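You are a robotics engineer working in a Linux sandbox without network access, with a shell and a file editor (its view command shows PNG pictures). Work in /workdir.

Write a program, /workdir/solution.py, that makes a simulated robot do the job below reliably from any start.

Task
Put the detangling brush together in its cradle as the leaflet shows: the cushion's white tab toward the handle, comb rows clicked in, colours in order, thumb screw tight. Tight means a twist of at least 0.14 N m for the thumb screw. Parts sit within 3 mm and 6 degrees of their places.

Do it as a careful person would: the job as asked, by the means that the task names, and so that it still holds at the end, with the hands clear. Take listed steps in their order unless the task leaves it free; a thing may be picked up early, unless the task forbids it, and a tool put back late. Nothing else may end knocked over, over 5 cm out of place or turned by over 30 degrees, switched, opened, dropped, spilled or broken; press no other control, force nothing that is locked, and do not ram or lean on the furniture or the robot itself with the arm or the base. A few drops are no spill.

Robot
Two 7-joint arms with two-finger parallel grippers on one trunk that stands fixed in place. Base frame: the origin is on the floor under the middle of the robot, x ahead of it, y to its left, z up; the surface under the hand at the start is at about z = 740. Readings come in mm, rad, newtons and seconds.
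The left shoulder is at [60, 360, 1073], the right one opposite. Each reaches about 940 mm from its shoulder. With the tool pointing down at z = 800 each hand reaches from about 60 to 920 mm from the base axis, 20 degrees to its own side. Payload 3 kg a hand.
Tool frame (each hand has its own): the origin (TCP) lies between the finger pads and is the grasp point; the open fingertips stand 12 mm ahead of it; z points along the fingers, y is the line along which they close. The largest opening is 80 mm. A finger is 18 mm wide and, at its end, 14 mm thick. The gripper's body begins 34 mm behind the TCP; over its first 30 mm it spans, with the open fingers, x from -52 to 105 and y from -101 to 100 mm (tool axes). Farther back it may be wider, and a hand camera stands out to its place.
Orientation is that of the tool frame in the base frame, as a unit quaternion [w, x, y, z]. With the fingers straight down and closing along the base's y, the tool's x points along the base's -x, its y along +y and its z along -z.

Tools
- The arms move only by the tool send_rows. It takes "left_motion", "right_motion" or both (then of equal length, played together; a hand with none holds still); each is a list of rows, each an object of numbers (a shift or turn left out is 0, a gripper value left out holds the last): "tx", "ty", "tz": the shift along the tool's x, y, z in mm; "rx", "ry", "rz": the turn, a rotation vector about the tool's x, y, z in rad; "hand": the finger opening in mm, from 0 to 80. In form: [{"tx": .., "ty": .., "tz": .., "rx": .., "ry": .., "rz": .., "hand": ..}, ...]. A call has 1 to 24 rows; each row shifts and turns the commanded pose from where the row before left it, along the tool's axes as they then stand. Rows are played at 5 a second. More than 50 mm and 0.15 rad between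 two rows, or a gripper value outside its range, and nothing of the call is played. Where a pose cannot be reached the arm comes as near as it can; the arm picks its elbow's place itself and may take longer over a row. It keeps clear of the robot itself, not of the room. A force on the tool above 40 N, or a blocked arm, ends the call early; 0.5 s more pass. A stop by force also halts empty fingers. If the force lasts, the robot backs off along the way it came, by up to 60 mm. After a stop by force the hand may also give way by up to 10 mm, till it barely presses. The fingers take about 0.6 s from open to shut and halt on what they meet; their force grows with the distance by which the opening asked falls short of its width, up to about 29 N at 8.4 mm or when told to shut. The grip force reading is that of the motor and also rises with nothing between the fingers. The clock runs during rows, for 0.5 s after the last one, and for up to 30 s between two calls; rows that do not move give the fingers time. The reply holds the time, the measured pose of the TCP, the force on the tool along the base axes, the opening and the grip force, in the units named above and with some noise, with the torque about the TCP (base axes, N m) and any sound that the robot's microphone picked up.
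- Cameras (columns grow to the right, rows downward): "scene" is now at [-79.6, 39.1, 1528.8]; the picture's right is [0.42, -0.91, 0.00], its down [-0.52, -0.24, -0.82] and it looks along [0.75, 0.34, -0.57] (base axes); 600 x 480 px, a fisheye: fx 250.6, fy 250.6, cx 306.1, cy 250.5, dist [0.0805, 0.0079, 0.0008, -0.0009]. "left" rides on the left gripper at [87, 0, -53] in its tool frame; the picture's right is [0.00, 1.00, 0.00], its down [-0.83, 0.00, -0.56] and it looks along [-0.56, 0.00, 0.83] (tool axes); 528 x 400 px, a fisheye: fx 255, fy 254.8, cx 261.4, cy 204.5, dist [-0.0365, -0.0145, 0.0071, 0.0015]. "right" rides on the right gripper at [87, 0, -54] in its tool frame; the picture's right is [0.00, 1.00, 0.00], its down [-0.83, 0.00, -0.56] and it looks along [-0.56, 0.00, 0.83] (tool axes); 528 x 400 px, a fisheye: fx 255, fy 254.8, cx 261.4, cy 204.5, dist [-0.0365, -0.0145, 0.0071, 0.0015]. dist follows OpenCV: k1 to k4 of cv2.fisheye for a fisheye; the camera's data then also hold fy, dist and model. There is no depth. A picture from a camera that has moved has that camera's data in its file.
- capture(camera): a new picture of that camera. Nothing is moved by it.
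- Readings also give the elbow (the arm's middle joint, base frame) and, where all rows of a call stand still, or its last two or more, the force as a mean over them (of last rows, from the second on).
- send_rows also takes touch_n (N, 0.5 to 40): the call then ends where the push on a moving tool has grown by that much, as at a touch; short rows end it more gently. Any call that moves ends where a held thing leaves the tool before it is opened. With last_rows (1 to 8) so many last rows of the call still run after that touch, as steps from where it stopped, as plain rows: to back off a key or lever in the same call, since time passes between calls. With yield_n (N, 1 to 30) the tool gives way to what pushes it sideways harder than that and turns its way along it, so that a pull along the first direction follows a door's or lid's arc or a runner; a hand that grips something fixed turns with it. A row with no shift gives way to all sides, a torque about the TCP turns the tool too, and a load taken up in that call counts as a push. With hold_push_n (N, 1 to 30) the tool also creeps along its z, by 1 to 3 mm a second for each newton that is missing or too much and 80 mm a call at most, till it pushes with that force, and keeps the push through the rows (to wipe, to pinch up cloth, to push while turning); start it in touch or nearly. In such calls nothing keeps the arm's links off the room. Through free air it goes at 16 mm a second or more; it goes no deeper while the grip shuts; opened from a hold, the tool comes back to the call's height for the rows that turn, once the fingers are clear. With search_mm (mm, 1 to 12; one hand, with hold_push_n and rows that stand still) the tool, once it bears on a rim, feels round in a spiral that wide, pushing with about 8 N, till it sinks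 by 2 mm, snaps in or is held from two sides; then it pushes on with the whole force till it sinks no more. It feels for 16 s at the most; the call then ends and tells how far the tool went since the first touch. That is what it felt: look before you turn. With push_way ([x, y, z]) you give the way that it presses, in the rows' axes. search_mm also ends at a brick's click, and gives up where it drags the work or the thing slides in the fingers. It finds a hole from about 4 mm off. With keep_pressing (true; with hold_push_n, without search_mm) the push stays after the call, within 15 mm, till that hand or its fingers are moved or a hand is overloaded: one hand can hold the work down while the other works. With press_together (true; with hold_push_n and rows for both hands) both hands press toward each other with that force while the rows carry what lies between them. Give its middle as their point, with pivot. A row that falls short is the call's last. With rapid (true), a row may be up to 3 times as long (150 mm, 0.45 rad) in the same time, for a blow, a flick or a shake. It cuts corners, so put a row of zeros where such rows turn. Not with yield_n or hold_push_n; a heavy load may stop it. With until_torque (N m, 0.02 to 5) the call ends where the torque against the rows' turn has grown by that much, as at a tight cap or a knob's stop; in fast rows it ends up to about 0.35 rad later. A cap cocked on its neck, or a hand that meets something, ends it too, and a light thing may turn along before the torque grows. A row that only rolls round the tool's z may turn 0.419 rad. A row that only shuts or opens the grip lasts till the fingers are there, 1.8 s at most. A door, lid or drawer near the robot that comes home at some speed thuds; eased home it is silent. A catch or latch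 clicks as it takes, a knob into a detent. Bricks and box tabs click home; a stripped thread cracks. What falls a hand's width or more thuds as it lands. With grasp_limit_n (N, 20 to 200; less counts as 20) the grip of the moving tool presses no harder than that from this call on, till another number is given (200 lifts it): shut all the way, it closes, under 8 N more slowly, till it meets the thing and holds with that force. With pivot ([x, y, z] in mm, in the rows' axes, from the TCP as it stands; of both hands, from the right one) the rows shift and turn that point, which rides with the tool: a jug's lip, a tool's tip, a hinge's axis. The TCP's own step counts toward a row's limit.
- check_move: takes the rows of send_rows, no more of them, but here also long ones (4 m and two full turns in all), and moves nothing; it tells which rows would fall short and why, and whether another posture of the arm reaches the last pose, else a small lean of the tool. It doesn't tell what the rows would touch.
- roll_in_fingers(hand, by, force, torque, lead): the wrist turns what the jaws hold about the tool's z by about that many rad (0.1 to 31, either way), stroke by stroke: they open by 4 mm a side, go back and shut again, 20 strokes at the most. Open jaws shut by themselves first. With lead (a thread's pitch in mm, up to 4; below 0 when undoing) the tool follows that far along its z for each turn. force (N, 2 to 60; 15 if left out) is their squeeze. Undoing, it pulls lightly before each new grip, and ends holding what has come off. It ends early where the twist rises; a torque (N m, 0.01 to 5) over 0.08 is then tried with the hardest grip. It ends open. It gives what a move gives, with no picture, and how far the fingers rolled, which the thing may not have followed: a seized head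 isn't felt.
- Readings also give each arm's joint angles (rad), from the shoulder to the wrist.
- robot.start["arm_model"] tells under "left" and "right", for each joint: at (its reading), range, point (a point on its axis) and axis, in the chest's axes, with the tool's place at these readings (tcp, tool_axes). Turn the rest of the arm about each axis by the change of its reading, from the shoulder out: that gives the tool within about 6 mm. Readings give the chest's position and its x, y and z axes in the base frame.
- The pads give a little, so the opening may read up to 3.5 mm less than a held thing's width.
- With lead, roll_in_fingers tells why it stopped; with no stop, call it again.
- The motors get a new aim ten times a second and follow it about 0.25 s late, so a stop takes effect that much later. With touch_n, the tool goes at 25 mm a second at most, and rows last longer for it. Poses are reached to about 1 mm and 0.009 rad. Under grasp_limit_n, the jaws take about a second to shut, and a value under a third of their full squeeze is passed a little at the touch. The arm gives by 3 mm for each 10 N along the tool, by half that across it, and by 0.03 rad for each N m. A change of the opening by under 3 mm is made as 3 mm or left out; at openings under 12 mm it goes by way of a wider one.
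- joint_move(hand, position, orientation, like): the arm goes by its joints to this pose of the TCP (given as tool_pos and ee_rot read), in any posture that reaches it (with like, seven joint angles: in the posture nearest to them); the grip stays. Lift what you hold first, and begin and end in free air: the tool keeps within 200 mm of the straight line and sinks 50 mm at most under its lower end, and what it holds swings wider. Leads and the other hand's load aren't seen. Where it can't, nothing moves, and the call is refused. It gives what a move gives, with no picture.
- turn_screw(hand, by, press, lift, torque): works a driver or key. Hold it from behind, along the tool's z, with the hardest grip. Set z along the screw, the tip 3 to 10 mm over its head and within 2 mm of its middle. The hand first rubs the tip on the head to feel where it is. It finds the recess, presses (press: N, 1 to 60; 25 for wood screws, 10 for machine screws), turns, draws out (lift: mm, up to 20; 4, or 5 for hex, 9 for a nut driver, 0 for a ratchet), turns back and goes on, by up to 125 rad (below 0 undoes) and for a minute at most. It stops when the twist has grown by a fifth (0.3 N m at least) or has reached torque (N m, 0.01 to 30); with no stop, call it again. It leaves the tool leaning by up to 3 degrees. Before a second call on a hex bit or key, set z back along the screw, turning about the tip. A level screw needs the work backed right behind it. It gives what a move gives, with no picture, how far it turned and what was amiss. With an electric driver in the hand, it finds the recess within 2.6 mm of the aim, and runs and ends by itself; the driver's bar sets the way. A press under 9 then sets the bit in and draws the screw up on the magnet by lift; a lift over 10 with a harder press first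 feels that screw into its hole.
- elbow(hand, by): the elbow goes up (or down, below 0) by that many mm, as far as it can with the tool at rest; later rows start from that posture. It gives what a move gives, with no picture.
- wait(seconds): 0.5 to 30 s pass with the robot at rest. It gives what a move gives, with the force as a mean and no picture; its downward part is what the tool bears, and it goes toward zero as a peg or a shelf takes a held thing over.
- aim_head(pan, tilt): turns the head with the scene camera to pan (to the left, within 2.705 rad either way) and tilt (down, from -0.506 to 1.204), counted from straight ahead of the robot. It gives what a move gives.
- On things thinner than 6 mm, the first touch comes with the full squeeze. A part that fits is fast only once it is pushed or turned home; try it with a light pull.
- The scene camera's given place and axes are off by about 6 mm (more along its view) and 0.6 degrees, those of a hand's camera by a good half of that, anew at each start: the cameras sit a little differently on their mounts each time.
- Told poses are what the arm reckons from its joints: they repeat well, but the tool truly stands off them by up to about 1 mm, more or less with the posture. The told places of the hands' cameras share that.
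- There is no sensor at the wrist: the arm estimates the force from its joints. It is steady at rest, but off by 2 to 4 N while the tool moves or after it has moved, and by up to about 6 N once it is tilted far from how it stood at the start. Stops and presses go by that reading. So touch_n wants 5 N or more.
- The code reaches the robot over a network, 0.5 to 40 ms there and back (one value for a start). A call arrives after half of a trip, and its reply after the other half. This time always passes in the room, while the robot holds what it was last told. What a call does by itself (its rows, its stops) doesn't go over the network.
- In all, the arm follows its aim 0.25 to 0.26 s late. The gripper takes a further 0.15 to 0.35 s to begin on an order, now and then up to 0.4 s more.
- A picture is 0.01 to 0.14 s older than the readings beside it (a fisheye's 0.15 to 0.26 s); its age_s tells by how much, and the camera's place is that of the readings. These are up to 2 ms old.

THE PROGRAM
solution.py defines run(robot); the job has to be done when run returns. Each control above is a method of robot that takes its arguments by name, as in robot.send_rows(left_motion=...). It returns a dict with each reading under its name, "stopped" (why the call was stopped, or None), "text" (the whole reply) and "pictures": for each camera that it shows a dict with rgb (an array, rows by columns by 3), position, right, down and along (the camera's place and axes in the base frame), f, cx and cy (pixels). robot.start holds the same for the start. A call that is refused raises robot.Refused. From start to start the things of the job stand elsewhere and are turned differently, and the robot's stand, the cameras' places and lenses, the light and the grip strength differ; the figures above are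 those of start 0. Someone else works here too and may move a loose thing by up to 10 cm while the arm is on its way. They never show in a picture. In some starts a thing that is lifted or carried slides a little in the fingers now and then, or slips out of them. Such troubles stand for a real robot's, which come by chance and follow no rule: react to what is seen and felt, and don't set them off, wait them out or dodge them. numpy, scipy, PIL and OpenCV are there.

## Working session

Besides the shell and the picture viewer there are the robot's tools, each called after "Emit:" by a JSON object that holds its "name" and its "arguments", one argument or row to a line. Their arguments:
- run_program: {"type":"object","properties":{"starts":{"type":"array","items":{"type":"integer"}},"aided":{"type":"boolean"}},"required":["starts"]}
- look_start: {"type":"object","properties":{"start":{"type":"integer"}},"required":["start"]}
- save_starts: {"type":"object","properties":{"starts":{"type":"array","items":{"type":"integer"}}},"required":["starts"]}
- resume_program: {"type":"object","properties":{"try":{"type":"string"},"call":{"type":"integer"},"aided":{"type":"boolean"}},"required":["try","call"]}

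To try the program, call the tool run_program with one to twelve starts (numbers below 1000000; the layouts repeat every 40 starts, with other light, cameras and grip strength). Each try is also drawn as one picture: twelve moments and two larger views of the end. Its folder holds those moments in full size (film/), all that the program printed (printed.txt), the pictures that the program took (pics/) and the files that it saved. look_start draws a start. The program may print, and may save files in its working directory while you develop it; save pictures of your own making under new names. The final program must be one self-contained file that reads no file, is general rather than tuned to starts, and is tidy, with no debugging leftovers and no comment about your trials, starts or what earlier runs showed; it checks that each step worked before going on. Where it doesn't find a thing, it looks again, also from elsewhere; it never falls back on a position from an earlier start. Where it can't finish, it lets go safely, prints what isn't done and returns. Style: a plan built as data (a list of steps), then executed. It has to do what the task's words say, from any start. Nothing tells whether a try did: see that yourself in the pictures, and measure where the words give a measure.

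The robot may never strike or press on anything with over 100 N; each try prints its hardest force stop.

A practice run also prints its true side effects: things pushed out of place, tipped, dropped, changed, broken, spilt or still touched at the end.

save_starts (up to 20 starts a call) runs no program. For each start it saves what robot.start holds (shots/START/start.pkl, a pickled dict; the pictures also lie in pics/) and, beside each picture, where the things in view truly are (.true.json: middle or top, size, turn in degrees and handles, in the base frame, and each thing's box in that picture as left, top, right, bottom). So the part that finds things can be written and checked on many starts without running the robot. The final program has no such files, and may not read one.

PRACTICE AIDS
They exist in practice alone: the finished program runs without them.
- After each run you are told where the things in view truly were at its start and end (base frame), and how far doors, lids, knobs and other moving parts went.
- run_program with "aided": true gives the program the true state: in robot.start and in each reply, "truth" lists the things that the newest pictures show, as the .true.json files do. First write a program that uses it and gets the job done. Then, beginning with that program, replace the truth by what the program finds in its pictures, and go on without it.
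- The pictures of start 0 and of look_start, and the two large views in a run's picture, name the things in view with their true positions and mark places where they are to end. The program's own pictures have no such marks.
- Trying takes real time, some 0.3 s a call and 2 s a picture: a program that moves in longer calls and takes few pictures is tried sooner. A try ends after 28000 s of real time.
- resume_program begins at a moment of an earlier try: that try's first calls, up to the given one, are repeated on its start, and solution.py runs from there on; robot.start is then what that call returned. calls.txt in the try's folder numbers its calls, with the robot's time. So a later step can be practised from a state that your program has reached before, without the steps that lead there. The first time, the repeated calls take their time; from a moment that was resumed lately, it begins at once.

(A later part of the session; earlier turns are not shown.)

```bash
cd /workdir; cat dev/src/h_job*
```

```text
# ---------------------------------------------------------------- the work

TOUCH = 6.0                 # N: the push at which a careful descent ends
HOVER = 30.0                # height over a grasp from which the last look is taken
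TRAVEL_GAP = 15.0           # height kept over all things on the way
STROKE = 80.0               # degrees that the screw is turned in one stroke
RUN_IN, TIGHT = 0.18, 0.22  # N m: the twists at which the screw is taken as seated, and then as tight


def raised(tool, level):
    return shifted(tool, UP * max(0.0, level - tool[2, 3]))


class Job:
    """The two arms at the bench; one works at a time and the other waits aside."""

    def __init__(self, robot):
        self.robot, self.bench = robot, Bench()
        readings = dict(robot.start)
        self.arms = [Arm(robot, name, readings) for name in ('right', 'left')]
        self.held = None        # the move whose part is in the hand; its grasp is kept up to date

    # ---- getting about

    def park(self, arm):
        aside = upright([350, 450 * arm.side, self.bench.table + 310], 0)
        if not near(arm.tool, aside, 20, 10):
            arm.go(raised(arm.aim, self.bench.table + 160))
            arm.go(aside)

    def use(self, arm):
        self.arm = arm
        for other in self.arms:
            if other is not arm:
                self.park(other)

    def travel(self, goal, opening=None):
        """Rise, cross over all that is on the table, and come down to a pose."""
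        arm = self.arm
        points = [GRIPPER_POINTS, finger_points(arm.opening), finger_points(opening or arm.opening)]
        if self.held:
            points.append(apply(inverse(self.held.grasp), self.held.part.shape.skin[0]))
        points, relief = np.vstack(points), Relief(self.bench, self.bench.things(), TALL_CLUTTER)
        level = TRAVEL_GAP + max(tool[2, 3] - relief.clearance(apply(tool, points), 10)
                                 for tool in arm.path(arm.aim, goal, 10))
        if level > arm.aim[2, 3]:
            arm.go(raised(arm.aim, level), step=15)
        arm.go(raised(goal, level), opening=opening)
        if level > goal[2, 3]:
            arm.go(goal, step=5, touch_n=TOUCH + 2)
        if not near(arm.tool, goal, 4, 3):
            raise Stopped('the hand fell short of its pose')

    def descend(self, goal, slow=6.0):
        """Go down to a pose, the last mm slowly, or till a touch; returns the height left."""
        if self.arm.aim[2, 3] > goal[2, 3] + slow + 2:
            self.arm.go(shifted(goal, UP * slow), step=3, touch_n=TOUCH)
        self.arm.move(goal, step=1, touch_n=TOUCH)
        return self.arm.tool[2, 3] - goal[2, 3]

    # ---- looking

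    def look(self):
        self.arm.send(REST * 2)
        return self.arm.look()

    def viewpoint(self, place, distance, twist):
        """A tool pose that far from a place and pointing at it, leaning as little as the reach allows."""
        way = heading(place - self.arm.shoulder)
        for lean in range(0, 50, 10):
            rotation = turn('z', way) @ turn('y', -lean) @ turn('z', -twist * self.arm.side) @ DOWN
            tool = pose(place - distance * rotation[:, 2], rotation)
            if self.arm.reaches(tool):
                break
        return self.within_reach(tool)

    def within_reach(self, tool):
        inward = unit((self.arm.shoulder - tool[:3, 3]) * (1, 1, 0))
        return next(pulled for pulled in (shifted(tool, inward * by) for by in range(0, 600, 5))
                    if self.arm.reaches(pulled, 10))

    def look_near(self, place, distance, twist):
        """A view of a place by the nearer arm, from high enough to clear all things."""
        self.use(min(self.arms, key=lambda arm: np.linalg.norm((place - arm.shoulder)[:2]) + 30 * arm.side))
        tool = self.viewpoint(place, distance, twist)
        room = Relief(self.bench, self.bench.things(), TALL_CLUTTER).room(tool, 80, 10)
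        self.travel(shifted(tool, UP * max(0.0, TRAVEL_GAP - room)), 80)
        return self.look()

    def overview(self, centre, height=275.0):
        """Views of the table's near and far part on this arm's side."""
        views = []
        for ahead in (-90, 70):
            place = [centre[0] + ahead, centre[1] + 20 + 130 * self.arm.side, self.bench.table + height]
            self.arm.go(raised(self.arm.aim, place[2]))
            self.arm.go(self.within_reach(upright(place, 0, 12)), opening=80)
            views.append(self.look())
        return views

    def circle_brush(self):
        """Close views of the brush from all round, which tell how the camera sits on its mount."""
        place = self.bench.back.pose[:3, 3] + UP * 75
        views = []
        for twist, tilt in ((-85, 0), (0, 0), (60, 22), (60, -18), (100, 0), (165, 0)):
            self.arm.go(self.within_reach(upright(place, heading(place - self.arm.shoulder) - twist * self.arm.side, tilt)))
            views.append(self.look())
        return views

    def calibrate(self, views):
        """Fit the brush's pose and a camera's mount to its views; returns how well they then agree."""
        back = Thing(BACK, self.bench.back.pose, [8, 8, 0.01, 0.003, 0.003, 0.05])
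        fit(back, views, reaches=(16, 12, 8, 5, 3, 2, 1.5, 1.5), mount_slack=[4, 4, 4, 0.008, 0.008, 0.008])
        self.bench.back.pose = back.pose
        return np.mean([back.support(view) for view in views])

    def feel_height(self):
        """Touch the floor of the pocket with the shut fingers, which gives the table's height."""
        bench, arm = self.bench, self.arm
        floor = upright(apply(bench.back.pose, UP * (POCKET_FLOOR + 12)), heading(bench.back.pose[:3, 0]) + 180)
        arm.go(shifted(floor, UP * 30), opening=0, rest=3)
        height = self.descend(shifted(floor, UP * -12), 22) - 12
        arm.go(shifted(floor, UP * 50))
        if abs(height) > 10:
            raise Stopped('the pocket was not felt where it was seen')
        bench.table = bench.back.pose[2, 3] + height
        bench.back.pose = shifted(bench.back.pose, UP * height)

    def survey(self):
        """Find the brush, calibrate both cameras on it, and find all else."""
        bench, right, left = self.bench, *self.arms
        ahead = np.array([600.0, 0.0, bench.table])
        if not bench.find(bench.back, [arm.look() for arm in self.arms], ahead, (350, 500)):
            views = [view for arm in self.arms for view in (self.use(arm) or self.overview(ahead))]
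            if not bench.find(bench.back, views, ahead, (350, 500)):
                raise Stopped('the brush was not seen')
        wide, close = [], {}
        for arm in (left, right):
            self.use(arm)
            wide += self.overview(bench.back.middle)
            close[arm] = self.circle_brush()
        if self.calibrate(close[right]) > 0.25:
            self.feel_height()
        if min(self.calibrate(close[arm]) for arm in (left, right)) < 0.4:
            raise Stopped('the close views of the brush do not agree')
        bench.take_stock(wide)

    def seek(self, part):
        """Look for a part round the place where it last was, then all over the table; True if it is found."""
        bench = self.bench
        for twist in (0, 90) if part.place is not None else ():
            view = self.look_near(part.place, 150, twist)
            bench.observe(view)
            if bench.find(part, [view], part.place, (170, 170)):
                return True
        for height, arm in product((275.0, 200.0), self.arms):
            self.use(arm)
            if bench.find(part, self.overview(bench.back.middle, height)):
                return True
        return False

    def inspect(self, part):
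        """Look at a part from close by, from two sides."""
        for twist in (0, 75):
            if part.pose is not None:
                self.bench.observe(self.look_near(part.middle, 70, twist), part)
        part.sure = part.pose is not None

    # ---- handling

    def approach(self, move):
        """Hover over a part and look again; returns its pose, or None if it no longer lies as planned."""
        part, planned = move.part, move.origin @ move.grasp
        self.use(move.arm)
        self.travel(shifted(planned, UP * HOVER), 0 if move.purpose == 'drag' else move.width + 2 * move.margin)
        self.bench.observe(self.look(), part)
        if part.pose is None:
            return None
        where = nearest_twin(part.kind, part.pose, move.origin)
        if not (near(where @ move.grasp, planned, 3, 6)
                and Planner(self.bench, self.arms, part).has_room(where, move, move.margin - 1)):
            return None
        part.sure, part.views = False, []
        self.arm.go(shifted(where @ move.grasp, UP * (HOVER - 4)))
        return where

    def pick(self, move, where):
        """Close the fingers on a part that lies at this pose."""
        part = move.part
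        part.failed.append(move.grasp)
        if self.descend(where @ move.grasp) > 1.5:
            raise Stopped(f'the fingers met something at the {part.name}')
        self.arm.grip(0)
        if not -5 < self.arm.opening - move.width < 2.5:
            self.arm.grip(move.width + 2 * move.margin)
            raise Stopped(f'the fingers did not close on the {part.name} as expected')
        part.failed.pop()
        self.held = move._replace(grasp=inverse(where) @ self.arm.tool)
        part.forget()

    def drag(self, move, where):
        """Press lightly on a part that lies at this pose and draw it over the table."""
        arm, shift = self.arm, move.goal[:3, 3] - move.origin[:3, 3]
        if not 1 < self.descend(shifted(where @ move.grasp, UP * -4), 10) < 8:
            raise Stopped(f'the {move.part.name} was not felt where it was seen')
        arm.go(shifted(arm.aim, shift), step=4, hold_push_n=8, push_way=arm.downward)
        move.part.pose = shifted(where, shift)
        arm.go(shifted(arm.aim, UP * HOVER), step=10)

    def carry_out(self, move):
        where = self.approach(move)
        if where is None:
            return
        if move.purpose == 'drag':
            self.drag(move, where)
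        elif move.purpose == 'fit':
            self.pick(move, where)
            self.insert()
        else:
            self.pick(move, where)
            self.put_down(move.goal)

    def let_go(self, where, rise=HOVER):
        """Open the hand on a part that stands at this pose, and rise from it."""
        move, self.held = self.held, None
        move.part.pose, move.part.sure = where, True
        self.arm.grip(move.width + 8)
        self.arm.go(shifted(self.arm.aim, UP * rise), step=10)

    def put_down(self, goal):
        """Lay the held part on the table; one that is to stand is lowered till it touches."""
        tool = goal @ self.held.grasp
        self.travel(shifted(tool, UP * 14))
        self.descend(shifted(tool, UP * (-1.0 if self.held.purpose == 'tip' else 0.6)), 12)
        self.let_go(laid_flat(self.held.part.kind, goal, self.bench.table))

    def sight_seat(self):
        """Fit the held part and its seat to one picture; returns the part's pose at home."""
        bench, part, view = self.bench, self.held.part, self.look()
        held = Thing(part.kind.gripped or part.shape, view.tool @ inverse(self.held.grasp),
                     [2, 2, 2, 0.02, 0.1, 0.02], view.tool[:3, :3])
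        if fit(held, [view], bench.things(), (8, 5, 3, 2, 1.5)).support(view, bench.things()) < 0.3:
            raise Stopped(f'the {part.name} is not in the fingers as it was taken')
        self.held = self.held._replace(grasp=inverse(held.pose) @ view.tool)
        bench.refit_brush(view, held)
        return nearest_twin(part.kind, bench.home(part), self.held.goal)

    def push_home(self, tool):
        """Lower the held part into its seat and press it, feeling round for the seat if it bears on the rim."""
        arm, part, clicks = self.arm, self.held.part, self.arm.clicks
        on_rim = self.descend(shifted(tool, UP * -2), 20) - 2 > part.kind.entry / 2
        plain = {'hold_push_n': part.kind.push}
        for push in [plain] * (not on_rim) + [{**plain, 'search_mm': 3}] + [{'hold_push_n': 30}] * part.kind.clicks:
            arm.send(REST * 6, push_way=arm.downward, **push)
            if arm.clicks > clicks if part.kind.clicks else arm.tool[2, 3] < tool[2, 3] + 2:
                return
        raise Stopped(f'the {part.name} did not ' + ('click in' if part.kind.clicks else 'go home'))

    def insert(self):
        """Bring the held part over its seat, aim it by two looks, push it home and see that it sits."""
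        arm, part = self.arm, self.held.part
        self.travel(shifted(self.held.goal @ self.held.grasp, UP * 42))
        tool = self.sight_seat() @ self.held.grasp
        arm.go(shifted(tool, UP * 42))
        arm.go(shifted(tool, UP * (part.kind.entry + 6)), step=3, touch_n=TOUCH)
        home = self.sight_seat()
        tool = home @ self.held.grasp
        arm.go(shifted(tool, UP * (part.kind.entry + 4)))
        self.push_home(tool)
        self.let_go(home, 40)
        part.sure = part.fitted = (self.bench.sits(part, self.look())
                                   or self.bench.sits(part, self.look_near(part.middle, 70, 75)))
        if not part.fitted:
            raise Stopped(f'the {part.name} does not sit in its place')

    def fit_part(self, name):
        """Move a part, and whatever is in its way, till it sits in its place."""
        part = self.bench.parts[name]
        for _ in range(14):
            for other in self.bench.loose():
                if other.pose is None and (other is part or not other.missing):
                    other.missing = not self.seek(other)
            if part.missing:
                raise Stopped(f'the {name} was not seen')
            if not part.sure:
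                self.inspect(part)
                continue
            move = next_move(self.bench, self.arms, part)
            if move is None:
                part.sure = False
                raise Stopped(f'there is no room to take the {name}')
            if not move.part.sure:
                self.inspect(move.part)
            else:
                self.carry_out(move)
            if part.fitted:
                return
        raise Stopped(f'the {name} did not get to its place')

    def screw_gap(self, screw):
        """How far a picture shows the screw's knob over the frame."""
        view = self.look()
        screw.slack = np.array([1, 1, 4, 1e-3, 1e-3, 1e-3])
        if fit(screw, [view], self.bench.things(screw), (8, 5, 3, 2, 1.5)).support(view, self.bench.things(screw)) < 0.3:
            raise Stopped(f'the {screw.name} is not seen in its hole')
        return screw.pose[2, 3] - self.bench.home(screw)[2, 3] + THREAD_LENGTH

    def tighten(self, name):
        """Turn the screw in by short strokes, which keep the fingers clear of the comb rows."""
        screw, yaw = self.bench.parts[name], heading(self.bench.back.pose[:3, 0]) + 180 + STROKE / 2
        seated = upright(self.bench.home(screw)[:3, 3] + UP * (16 - THREAD_LENGTH), yaw)
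        self.use(next(arm for arm in self.arms if arm.reaches(seated)))
        self.travel(shifted(seated, UP * 30), 33)
        left = min(self.screw_gap(screw), THREAD_LENGTH)
        self.arm.go(shifted(seated, UP * left), step=2, touch_n=TOUCH)
        twists = [RUN_IN, TIGHT]
        while twists and left > -THREAD_LENGTH:
            self.arm.go(shifted(seated, UP * max(left, 0.0)), opening=33)
            reply = self.arm.call('roll_in_fingers', hand=self.arm.name, by=float(np.radians(STROKE)), force=15,
                                  torque=twists[0], lead=THREAD_PITCH)
            if 'twist at the wrist rose' in reply['text']:
                twists.pop(0)
            left -= THREAD_PITCH * STROKE / 360
        screw.pose[2, 3] = self.bench.home(screw)[2, 3] - THREAD_LENGTH + max(left, 0.0)
        self.arm.go(shifted(self.arm.aim, UP * 20), step=10)
        self.arm.go(shifted(seated, UP * 30))
        if self.screw_gap(screw) > 2.5 or twists:
            raise Stopped(f'the {name} is not down and tight')

    def lay_back(self):
        """Lay the held part down on a free place, as it lay when it was taken."""
        move = self.held
        planner = Planner(self.bench, self.arms, move.part)
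        move = planner.placing([move], planner.free_poses(move.origin, STAGE) + [move.origin])
        self.put_down(move.goal if move else self.held.origin)

    def recover(self):
        """After a step went wrong: rise clear, and lay down what the hand still holds."""
        arm = self.arm
        arm.move(shifted(arm.aim, UP * 25), step=10)
        try:
            if self.held and arm.opening > self.held.width - 6:
                self.lay_back()
        except (Stopped, self.robot.Refused) as trouble:
            print(f'laying a part down: {trouble}')
        if self.held:
            self.held.part.place, self.held = np.append(arm.tool[:2, 3], self.bench.table), None
            arm.grip(min(arm.opening + 8, 80))
            arm.move(shifted(arm.aim, UP * HOVER), step=10)

    def withdraw(self):
        for arm in self.arms:
            self.park(arm)


PLAN = [
    ('find the parts', Job.survey),
    ('put the cushion in, tab toward the handle', Job.fit_part, 'cushion'),
    *[(f'click the {colour} comb row in', Job.fit_part, f'{colour} row') for colour in ROW_COLOURS],
    ('lay the frame on', Job.fit_part, 'frame'),
    ('set the thumb screw in its hole', Job.fit_part, 'thumb screw'),
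    ('tighten the thumb screw', Job.tighten, 'thumb screw'),
]
ATTEMPTS = 6


def run(robot):
    job = Job(robot)
    for number, (words, action, *arguments) in enumerate(PLAN):
        for _ in range(ATTEMPTS):
            try:
                action(job, *arguments)
                break
            except (Stopped, robot.Refused) as trouble:
                print(f'{words}: {trouble}')
                job.recover()
        else:
            print('Not done: ' + '; '.join(step[0] for step in PLAN[number:]))
            break
    job.withdraw()
```

```bash
cd /workdir; cat dev/ed.py dev/trace.py dev/replay.py dev/relief.py dev/lib.py dev/troubles.sh dev/calls.py dev/build.sh; cat runs/020_start7/trace.txt | head -80
```

```text
P='/workdir/dev/src/'
import glob
def path(k): return glob.glob(P+k+'_*.py')[0] if len(k)==1 else k
def sub(k, old, new):
    p=path(k); s=open(p).read(); assert s.count(old)==1,(p,old,s.count(old)); open(p,'w').write(s.replace(old,new))
def cut(k, a, b, new):
    p=path(k); s=open(p).read(); assert s.count(a)==1,(p,a,s.count(a)); i=s.index(a); j=s.index(b,i) if b else len(s); open(p,'w').write(s[:i]+new+s[j:])


# ======== dev trace ========
import pickle, traceback, time as _time
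_LOG = []
class _Recorder:
    def __init__(s, robot):
        s.robot, s.start, s.Refused, s.n, s.truth, s.t = robot, robot.start, robot.Refused, 0, {}, 0
        s.note(robot.start); _LOG.append(('start', {}, s.slim(robot.start)))
    def note(s, r):
        for o in r.get('truth') or []: s.truth[o['name']] = o
        s.t = r.get('time_s', s.t)
    def slim(s, r):
        r = dict(r); r['text'] = '\n'.join(l for l in r.get('text', '').split('\n') if not l.startswith('truth'))
        r['pictures'] = {k: {a: b for a, b in v.items() if a != 'rgb'} for k, v in (r.get('pictures') or {}).items()}
        return r
    def __getattr__(s, name):
        def call(**a):
            s.n += 1
            r = getattr(s.robot, name)(**a); s.note(r); _LOG.append((name, a, s.slim(r)))
            extra = [l.replace('the force on the tool changed by as much as was asked','TOUCH').split('; the commanded pose')[0][:200] for l in r.get('text', '').split('\n') if l and not l.startswith(('left_', 'right_', 'time_s', 'chest', 'head pan', 'left joints', 'right joints', 'truth'))]
            if name != 'capture' and (r.get('stopped') or 'heard' in r['text'] or 'hold_push_n' in a or (name == 'roll_in_fingers' and 'rose' in r['text'])):
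                h = a.get('hand') or ('left' if 'left_motion' in a else 'right')
                print(f'      #{s.n} {name}', {k: v for k, v in a.items() if 'motion' not in k and k != 'push_way'}, r[h + '_tool_pos'], 'F', r[h + '_contact_force'], 'op', r[h + '_opening'], extra)
            return r
        return call
_R = None
def _tname(n): return {'cushion': 'brush cushion', 'frame': 'brush frame'}.get(n, n.replace(' row', ' comb row'))
def _err(p):
    t = _R.truth.get(_tname(p.name))
    if p.pose is None: return f'{p.name} LOST' + (f" true {t['centre']}" if t else '')
    return f"{p.name} {p.middle.round(1)} r{p.rest.number}/{p.rest.degrees:.0f} " + (f"ov {p.overlap(p.views[0]) or 0:.2f} sup {p.support(p.views[0]):.2f} nv{len(p.views)}" if p.views else '') + (f" err {(p.middle - t['centre']).round(1)} ttilt {t['tilt']}" if t else '')
def _wrap(cls, name, before=None, after=None):
    f = getattr(cls, name)
    def g(self, *a, **k):
        if before: print(f'#{_R.n} t{_R.t:.0f} {name}', before(self, *a, **k))
        r = f(self, *a, **k)
        if after and after(self, r, *a, **k) != 'ok': print(f'   #{_R.n} {name} ->', after(self, r, *a, **k))
        return r
    setattr(cls, name, g)
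    for i, st in enumerate(PLAN):
        if st[1] is f: PLAN[i] = (st[0], g, *st[2:])
_wrap(Job, 'survey', after=lambda j, r: f'table {j.bench.table:.2f} back {j.bench.back.pose[:3,3].round(1)} mounts {[a.mount[:3].round(1) for a in j.arms]}\n     ' + '\n     '.join(_err(p) for p in j.bench.loose()))
_wrap(Job, 'inspect', after=lambda j, r, p: _err(p))
_wrap(Job, 'seek', before=lambda j, p: p.name, after=lambda j, r, p: _err(p))
_wrap(Job, 'pick', after=lambda j, r, m, w: f'op {j.arm.opening}')
_wrap(Job, 'approach', before=lambda j, m: f"{m.purpose} {m.arm.name} w{m.width} m{m.margin} lean {np.degrees(np.linalg.norm(yaw_and_lean((m.part.pose@m.grasp)[:3,:3])[1])):.0f} {_err(m.part)}", after=lambda j, r, m: 'ok' if r is not None else 'REPLAN ' + _err(m.part))
_sight = Job.sight_seat
def _sight2(j):
    g = j.held.grasp; b = j.bench.back.pose; r = _sight(j); d = pose_step(j.held.grasp @ inverse(g))
    seat = j.bench.parts[j.held.part.kind.seat]
    print(f'   #{_R.n} sight: inhand {d[:3].round(2)} {np.degrees(d[3:]).round(1)} back {(j.bench.back.pose[:3,3]-b[:3,3])[:2].round(2)} seat {apply(inverse(j.bench.back.pose), seat.pose[:3,3])[:2].round(2)} home {(r@j.held.grasp)[:3,3].round(1)}')
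    return r
Job.sight_seat = _sight2
_wrap(Bench, 'sits', after=lambda b, r, p, v: f'{r} ' + _err(p))
_wrap(Job, 'screw_gap', after=lambda j, r, p: f'{r:.1f} ' + _err(p))
_wrap(Job, 'calibrate', after=lambda j, r, v: f'{r:.2f}')
_wrap(Job, 'tighten', before=lambda j, n: '', after=lambda j, r, n: 'tight')
_wrap(Job, 'recover', before=lambda j: f'op {j.arm.opening} held {j.held is not None}')
_STATE = {}
_look = Arm.look
def _look2(a):
    v = _look(a); j = _JOB[0]; b = j.bench
    _STATE[_R.n] = dict(mount=a.mount.copy(), poses={k: p.pose for k, p in b.parts.items()}, fitted=[k for k, p in b.parts.items() if p.fitted],
        views={k: [getattr(w, 'n', 0) for w in p.views] for k, p in b.parts.items()}, held=j.held and (j.held.part.name, j.held.grasp, j.held.purpose), caller=traceback.extract_stack()[-3].name,
        table=b.table, leaflet=b.leaflet, clutter=b.clutter, large=b.large, wood=b.wood, truth=dict(_R.truth))
    v.n = _R.n
    return v
Arm.look = _look2
_JOB = [None]
_init = Job.__init__
def _init2(j, r): _init(j, r); _JOB[0] = j
Job.__init__ = _init2
_LINES = []
_print = print
def print(*a, **k): _LINES.append(' '.join(map(str, a)))
_run = run
def run(robot):
    global _R
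    np.set_printoptions(suppress=True, linewidth=200)
    _R = _Recorder(robot); t0 = _time.process_time()
    try: _run(_R)
    except Exception: print('CRASH', traceback.format_exc())
    trouble = [l for l in _LINES if not l.startswith(('#', ' '))]
    print(f'END calls {_R.n} t {_R.t:.0f} cpu {_time.process_time()-t0:.0f}')
    _print('TIGHT' if any('-> tight' in l for l in _LINES) else 'FAILED', len(trouble), 'troubles')
    if getattr(robot, 'replay', 0) != 1:
        pickle.dump(_LOG, open('log.pkl', 'wb')); pickle.dump(_STATE, open('state.pkl', 'wb')); open('trace.txt', 'w').write('\n'.join(_LINES) + '\n')
"""replay a logged run offline: R=load(dir); views by call number"""
import sys; sys.path.insert(0,'/workdir/dev')
from lib import *
np.set_printoptions(suppress=True,linewidth=200)
def load(d):
    d=d if '/' in d else glob.glob(f'/workdir/runs/{d}')[0]
    L=pickle.load(open(d+'/log.pkl','rb'))
    files=dict(zip([i for i,l in enumerate(L) if l[0]=='capture'],sorted((f for f in glob.glob(d+'/pics/*.png') if '/000_' not in f),key=lambda f:int(os.path.basename(f).split('_')[0]))))
    class Robot:
        replay=1
        class Refused(Exception): pass
        class Over(BaseException): pass
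        def __init__(s): s.n=0; s.log=L; s.dir=d; s.start=s.full(0); s.stop=10**9
        def full(s,n):
            r=dict(L[n][2]); r['pictures']={k:dict(v,rgb=cv2.imread(files[n] if n else f'{d}/pics/000_{k}.png')[...,::-1].copy()) for k,v in r['pictures'].items()}; return r
        def view(s,n,mount=None):
            r=s.full(n); cam=L[n][1]['camera']; r={**next(l[2] for l in L[n::-1] if cam+'_ee_rot' in l[2]),**r}; return View(r['pictures'][cam],tool_of(r,cam),r[cam+'_opening'],np.zeros(6) if mount is None else mount)
        def __getattr__(s,name):
            def call(**a):
                s.n+=1
                if s.n>=min(len(L),s.stop+1) or L[s.n][0]!=name: raise s.Over(f'at {s.n}: {name}')
                return s.full(s.n)
            return call
    return Robot()
def upto(d,n):
    """the Job as it stood when call n had been answered and the next call was asked for"""
    R=load(d); R.stop=n; J=Job(R)
    try:
        for words,action,*a in PLAN:
            for _ in range(ATTEMPTS):
                try: action(J,*a); break
                except Stopped as e: print('  ',R.n,words,e); J.recover()
    except R.Over as e: print('replay ended',e)
    return J,R
def mounts_of(d):
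    """quick: calibrate only"""
    import types
    R=load(d); J=Job(R); J.bench.take_stock=lambda v:None; J.survey(); return J,R
def states(d):
    R=load(d); return R,pickle.load(open(R.dir+'/state.pkl','rb'))
def bench_at(R,S,n):
    s=S[n]; B=Bench()
    for k,p in s['poses'].items():
        B.parts[k].pose=p; B.parts[k].fitted=k in s['fitted']; B.parts[k].views=[view_at(R,S,m,n) for m in s['views'][k] if m]
    for k in ('table','leaflet','clutter','large','wood'): setattr(B,k,s[k])
    return B
def view_at(R,S,n,now=None):
    cam=R.log[n][1]['camera']; last=max(m for m in S if R.log[m][1]['camera']==cam)
    v=R.view(n,S[last]['mount']); v.n=n; return v
from replay import *
def arms_of(R): 
    rd=dict(R.start); return [Arm(R,n,rd) for n in ('right','left')]
def draw(B,P,c,span=130,tool=None,op=40,sc=3):
    m=P.relief.maps[0]-B.table; o=np.round(c[:2]-P.relief.origin).astype(int)
    im=cv2.applyColorMap(np.clip(m*5,0,255).astype(np.uint8),cv2.COLORMAP_VIRIDIS)
    im[P.relief.cells(P.part.skin())]=(0,0,255)
    if tool is not None: im[P.relief.cells(apply(tool,finger_points(op)))]=(255,255,255)
    im=im[o[0]-span:o[0]+span,o[1]-span:o[1]+span][::-1,::-1]
    return cv2.resize(im,None,fx=sc,fy=sc,interpolation=cv2.INTER_NEAREST)
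"""dev helpers: loads the source parts into one namespace"""
import glob,pickle,json,sys,os
import numpy as np, cv2
ROOT=os.path.dirname(os.path.abspath(__file__))
for f in sorted(glob.glob(ROOT+'/src/*.py')):
    exec(compile(open(f).read(),f,'exec'),globals())
def tool_of(read,h):
    q=read[h+'_ee_rot']; return pose(read[h+'_tool_pos'],Rotation.from_quat([q[1],q[2],q[3],q[0]]).as_matrix())
def view_of(e,mount):
    return View(e['pic'],tool_of(e['read'],e['cam']),e['read'][e['cam']+'_opening'],mount)
def overlay(view,things,others=(),sc=4,pad=15,crop=None,size=None,found=False):
    pts=[]
    for t in things:
        P,N,F,W=match_edges(view,t,[o for o in (*things,*others) if o is not t],1.5)
        if len(P): pts.append(np.column_stack([view.project(apply(t.pose,P)),F,W]))
    pts=np.vstack(pts) if pts else np.array([[264,200,264,200,0.]])
    if crop is None:
        lo=np.maximum(pts[:,:2].min(0)-pad,0).astype(int); hi=np.minimum(pts[:,:2].max(0)+pad,[527,399]).astype(int)
    else: lo,hi=np.array(crop[:2]),np.array(crop[2:])
    if size: sc=min(size[0]/(hi-lo)[0],size[1]/(hi-lo)[1])
    im=np.clip(view.rgb[lo[1]:hi[1],lo[0]:hi[0],::-1],0,255).astype(np.uint8)
    im=cv2.resize(im,None,fx=sc,fy=sc,interpolation=cv2.INTER_CUBIC)
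    for u,v,fu,fv,w in pts:
        ok=w>0.08 and np.hypot(u-fu,v-fv)<1
        cv2.circle(im,(int(((u-lo[0]+.5)*sc-.5)*8),int(((v-lo[1]+.5)*sc-.5)*8)),10,(0,255,0) if ok else (255,255,0) if w<=0.08 else (0,0,255),-1,cv2.LINE_AA,3)
    if size:
        o=np.zeros((size[1],size[0],3),np.uint8); im=im[:size[1],:size[0]]; o[:im.shape[0],:im.shape[1]]=im; im=o
    return im
def sheet(ims,cols,path='pics/m.png',labels=None):
    ims=[i.copy() for i in ims]
    if labels:
        for i,l in zip(ims,labels): cv2.putText(i,str(l),(3,14),0,0.45,(0,0,0),3); cv2.putText(i,str(l),(3,14),0,0.45,(255,255,255),1)
    while len(ims)%cols: ims.append(ims[0]*0)
    cv2.imwrite(path,np.vstack([np.hstack(ims[i:i+cols]) for i in range(0,len(ims),cols)]))
#!/bin/bash
for d in /workdir/runs/$1_start*; do echo "${d##*start}: $(tail -1 $d/trace.txt) replans $(grep -c REPLAN $d/trace.txt)"; grep -v "^[# ]" $d/trace.txt | grep -v "^END" | sed 's/; the commanded pose.*//; s/stopped in row [0-9]* ([a-z]* hand): //; s/^Not done.*/Not done/' | uniq -c | cut -c4-150; done
from replay import *
import sys
R=load(sys.argv[1]); L=R.log
for n in range(int(sys.argv[2]),int(sys.argv[3])+1):
    name,a,r=L[n]
    if name=='capture': print(n,'capture'); continue
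    h=a.get('hand') or ('left' if 'left_motion' in a else 'right')
    rows=a.get(h+'_motion',[{}])
    y,l=yaw_and_lean(tool_of(r,h)[:3,:3])
    extra=[l[:170] for l in r['text'].split('\n') if l and not l.startswith(('left_','right_','time_s','chest','head pan','left joints','right joints','stops so'))]
    print(n,h[0],name[:4],len(rows),[round(v,1) for v in list(rows[0].values())[:3]],{k:v for k,v in a.items() if 'motion' not in k and k!='push_way'},r['time_s'],r[h+'_tool_pos'],f'y{y:.0f} l{np.degrees(np.linalg.norm(l)):.0f}',r[h+'_contact_force'],r[h+'_opening'],extra or '', r[h+'_joint angles'] if len(sys.argv)>4 else '')
#!/bin/bash
# usage: build.sh [extra files appended]
cd /workdir; cat dev/src/*.py "$@" > solution.py
   #59 calibrate -> 0.81
      #62 send_rows {'touch_n': 6.0} [590.8, -31.8, 769.5] F [1.0, 0.0, 0.9] op 0.0 ['stopped in row 13 (right hand): TOUCH']
   #63 calibrate -> 0.81
   #63 calibrate -> 0.81
   #63 survey -> table 740.50 back [589.9 -31.6 740.5] mounts [array([-2.2, -1.1, -1.1]), array([ 4.4,  1.4, -1.2])]
     cushion [700.1 177.2 746.6] r0/0 ov 0.87 sup 0.86 nv3 err [-0.9  0.2  0.6] ttilt 0
     red row [580.3 146.9 744.6] r0/0 ov 0.79 sup 0.40 nv3 err [-0.7 -1.1  0.6] ttilt 90
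     orange row [794.1 176.4 744.6] r0/0 ov 0.73 sup 0.34 nv3 err [-1.9  0.4  0.6] ttilt 90
     yellow row [783.9  50.9 744.6] r0/0 ov 0.92 sup 0.43 nv3 err [-1.1 -0.1  0.6] ttilt 90
     green row [506.    5.7 744.6] r0/0 ov 0.85 sup 0.39 nv3 err [ 0.  -1.3  0.6] ttilt 90
     blue row [ 743.8 -208.3  744.6] r0/0 ov 0.61 sup 0.33 nv3 err [-0.2 -0.3  0.6] ttilt 90
     frame [722.5 104.1 744.5] r0/0 ov 0.83 sup 0.89 nv3 err [-0.5  0.1  0.5] ttilt 0
     thumb screw [823.4 -51.8 750.9] r0/0 ov 0.65 sup 0.47 nv3 err [13.4  6.2 -0.1] ttilt 90
   #74 inspect -> cushion [700.9 177.1 746.6] r0/0 ov 0.91 sup 0.86 nv3 err [-0.1  0.1  0.6] ttilt 0
#74 t116 approach fit left w41 m5.0 lean 0 cushion [700.9 177.1 746.6] r0/0 ov 0.91 sup 0.86 nv3 err [-0.1  0.1  0.6] ttilt 0
   #83 pick -> op 38.3
   #88 sight: inhand [-0.73 -0.69  0.02] [0.1 0.  0.1] back [1.35 0.3 ] seat [0. 0.] home [590.7 -30.5 776.4]
   #92 sight: inhand [ 0.26 -0.22  0.19] [0.2 0.2 0.1] back [0.17 0.22] seat [0. 0.] home [590.6 -30.6 776.6]
      #95 send_rows {'hold_push_n': 10.0} [591.2, -31.2, 776.3] F [0.2, 0.5, 9.9] op 38.3 []
   #100 sits -> True cushion [591.4 -33.6 763.6] r0/0  err [ 0.4 -0.6  0.6] ttilt 0
   #108 inspect -> red row [580.9 147.2 744.6] r0/0 ov 0.92 sup 0.90 nv3 err [-0.1 -0.8  0.6] ttilt 90
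#108 t171 approach shift right w36.5 m5.0 lean 0 red row [580.9 147.2 744.6] r0/0 ov 0.92 sup 0.90 nv3 err [-0.1 -0.8  0.6] ttilt 90
   #119 pick -> op 36.1
#125 t203 approach tip right w36.5 m5.0 lean 51 red row [ 421.4 -161.1  744.6] r0/0  err [ 0.4 -0.1  0.6] ttilt 90
   #135 pick -> op 36.1
      #140 send_rows {'touch_n': 6.0} [424.7, -171.7, 758.4] F [1.4, -0.1, 0.4] op 36.1 ['stopped in row 13 (right hand): TOUCH']
#142 t230 approach fit right w36.5 m5.0 lean 0 red row [ 421.4 -161.1  756.8] r1/0  err [-0.6  0.9 -0.2] ttilt 0
   #151 pick -> op 35.9
   #155 sight: inhand [-1.87 -1.13 -0.11] [-0.3  3.4 -0.6] back [-1.43  0.47] seat [-0.32  0.36] home [591.2   0.8 783.8]
   #159 sight: inhand [0.87 0.16 0.07] [ 0.3 -1.7  0.1] back [-0.09 -0.07] seat [-0.32  0.5 ] home [591.3   0.9 783.8]
      #161 send_rows {'touch_n': 6.0} [591.5, 1.1, 785.4] F [0.4, -0.2, 2.3] op 35.9 ['stopped in row 16 (right hand): TOUCH']
      #162 send_rows {'hold_push_n': 24.0} [592.0, 1.5, 783.8] F [-5.2, -4.4, 24.3] op 35.9 ['heard: snap']
   #167 sits -> True red row [590.3   1.6 776.8] r1/0  err [-1.7  0.6 -0.2] ttilt 0
   #180 inspect -> orange row [795.1 175.2 744.6] r0/0 ov 0.88 sup 0.78 nv1 err [-0.9 -0.8  0.6] ttilt 90
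#180 t286 approach shift left w36.5 m5.0 lean 10 orange row [795.1 175.2 744.6] r0/0 ov 0.88 sup 0.78 nv1 err [-0.9 -0.8  0.6] ttilt 90
   #189 pick -> op 35.9
#195 t321 approach tip right w36.5 m5.0 lean 51 orange row [ 419.9 -160.7  744.6] r0/0  err [-2.1 -0.7  0.6] ttilt 90
   #204 pick -> op 36.1
      #209 send_rows {'touch_n': 6.0} [419.6, -171.9, 758.5] F [1.9, 0.2, 1.6] op 36.1 ['stopped in row 12 (right hand): TOUCH']
#211 t348 approach fit right w36.5 m5.0 lean 0 orange row [ 419.9 -160.7  756.8] r1/0  err [-0.1  1.3 -0.2] ttilt 0
   #220 pick -> op 35.9
   #224 sight: inhand [-2.09 -0.8  -0.12] [ 0.   3.3 -0.3] back [ 0.63 -0.02] seat [-0.39  0.28] home [591.7 -15.  783.5]
   #228 sight: inhand [ 0.47 -0.05  0.89] [ 0.4 -2.4 -0.1] back [-0.19  0.01] seat [-0.32  0.48] home [591.9 -15.5 784.3]
      #230 send_rows {'touch_n': 6.0} [592.5, -16.1, 785.1] F [1.1, 0.7, 2.8] op 35.9 ['stopped in row 16 (right hand): TOUCH']
      #231 send_rows {'hold_push_n': 24.0} [592.1, -15.2, 783.5] F [-5.1, -4.8, 23.9] op 35.9 ['heard: snap']
   #236 sits -> True orange row [590.7 -14.4 776.8] r1/0  err [-1.3  0.6 -0.2] ttilt 0
   #244 inspect -> yellow row [783.9  51.8 744.6] r0/0 ov 0.95 sup 0.81 nv1 err [-1.1  0.8  0.6] ttilt 90
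#244 t391 approach shift left w32.5 m5.0 lean 20 yellow row [783.9  51.8 744.6] r0/0 ov 0.95 sup 0.81 nv1 err [-1.1  0.8  0.6] ttilt 90
   #251 approach -> REPLAN yellow row [785.2  49.9 744.6] r0/0 ov 0.98 sup 0.82 nv2 err [ 0.2 -1.1  0.6] ttilt 90
#251 t411 approach shift left w36.5 m2.5 lean 30 yellow row [785.2  49.9 744.6] r0/0 ov 0.98 sup 0.82 nv2 err [ 0.2 -1.1  0.6] ttilt 90
   #259 pick -> op 36.1
#265 t438 approach tip right w36.5 m5.0 lean 51 yellow row [ 420.3 -160.7  744.6] r0/0  err [-0.7 -0.7  0.6] ttilt 90
   #274 pick -> op 36.1
      #279 send_rows {'touch_n': 6.0} [418.6, -172.6, 757.9] F [1.7, 0.3, 1.1] op 36.1 ['stopped in row 13 (right hand): TOUCH']
#281 t468 approach fit right w36.5 m5.0 lean 0 yellow row [ 420.3 -160.7  756.8] r1/0  err [ 1.3  0.3 -0.2] ttilt 0
   #290 pick -> op 35.9
   #294 sight: inhand [ 0.22 -1.04  0.28] [0.1 1.1 0.4] back [-0.28 -0.54] seat [-0.31  0.14] home [591.5 -30.  784.2]
   #298 sight: inhand [0.26 0.28 0.05] [ 0.1  0.1 -0.1] back [0.1  0.18] seat [-0.23  0.01] home [591.2 -29.6 784.2]
      #300 send_rows {'touch_n': 6.0} [591.1, -29.7, 785.1] F [0.9, -0.3, 1.5] op 35.9 ['stopped in row 15 (right hand): TOUCH']
      #301 send_rows {'hold_push_n': 24.0} [591.8, -29.7, 783.7] F [-4.1, -1.9, 24.8] op 35.9 ['heard: snap']
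   #306 sits -> True yellow row [590.1 -30.9 776.8] r1/0  err [-1.9  0.1 -0.2] ttilt 0
   #314 inspect -> green row [505.1   7.1 744.6] r0/0 ov 0.92 sup 0.69 nv3 err [-0.9  0.1  0.6] ttilt 90
#314 t511 approach shift right w36.5 m5.0 lean 20 green row [505.1   7.1 744.6] r0/0 ov 0.92 sup 0.69 nv3 err [-0.9  0.1  0.6] ttilt 90
   #322 pick -> op 35.9
#328 t535 approach tip right w36.5 m5.0 lean 51 green row [ 420.1 -161.1  744.6] r0/0  err [ 0.1 -1.1  0.6] ttilt 90
   #335 pick -> op 35.9
#342 t558 approach fit right w36.5 m5.0 lean 0 green row [ 420.1 -161.1  756.8] r1/0  err [ -0.9 -23.1  12.8] ttilt 90
   #347 approach -> REPLAN green row [ 419.4 -137.4  744.6] r0/0 ov 0.88 sup 0.81 nv1 err [-1.6  0.6  0.6] ttilt 90
#347 t562 approach tip right w36.5 m5.0 lean 51 green row [ 419.4 -137.4  744.6] r0/0 ov 0.88 sup 0.81 nv1 err [-1.6  0.6  0.6] ttilt 90
   #354 pick -> op 36.1
#361 t585 approach fit right w36.5 m5.0 lean 0 green row [ 419.4 -137.4  756.8] r1/0  err [-0.6  0.6 -0.2] ttilt 0
   #370 pick -> op 35.9
   #374 sight: inhand [-0.2  -0.19  0.59] [-0.   1.7  0.3] back [-0.04 -0.27] seat [-0.2   0.02] home [591.  -47.2 784. ]
   #378 sight: inhand [ 0.45 -0.07 -0.71] [0.4 0.3 0.1] back [-0.07  0.22] seat [-0.04  0.17] home [591.3 -46.6 783.3]
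      #380 send_rows {'touch_n': 6.0} [591.7, -47.4, 784.8] F [1.3, -0.3, 2.0] op 35.9 ['stopped in row 16 (right hand): TOUCH']
      #381 send_rows {'hold_push_n': 24.0} [591.8, -46.9, 783.3] F [-7.8, -3.7, 24.4] op 35.9 ['heard: snap']
   #386 sits -> True green row [590.2 -47.1 776.7] r1/0  err [-1.8 -0.1 -0.3] ttilt 0
   #394 inspect -> blue row [ 742.8 -207.4  744.6] r0/0 ov 0.79 sup 0.72 nv3 err [-1.2  0.6  0.6] ttilt 90
#394 t629 approach shift right w36.5 m5.0 lean 0 blue row [ 742.8 -207.4  744.6] r0/0 ov 0.79 sup 0.72 nv3 err [-1.2  0.6  0.6] ttilt 90
   #402 pick -> op 36.1
```

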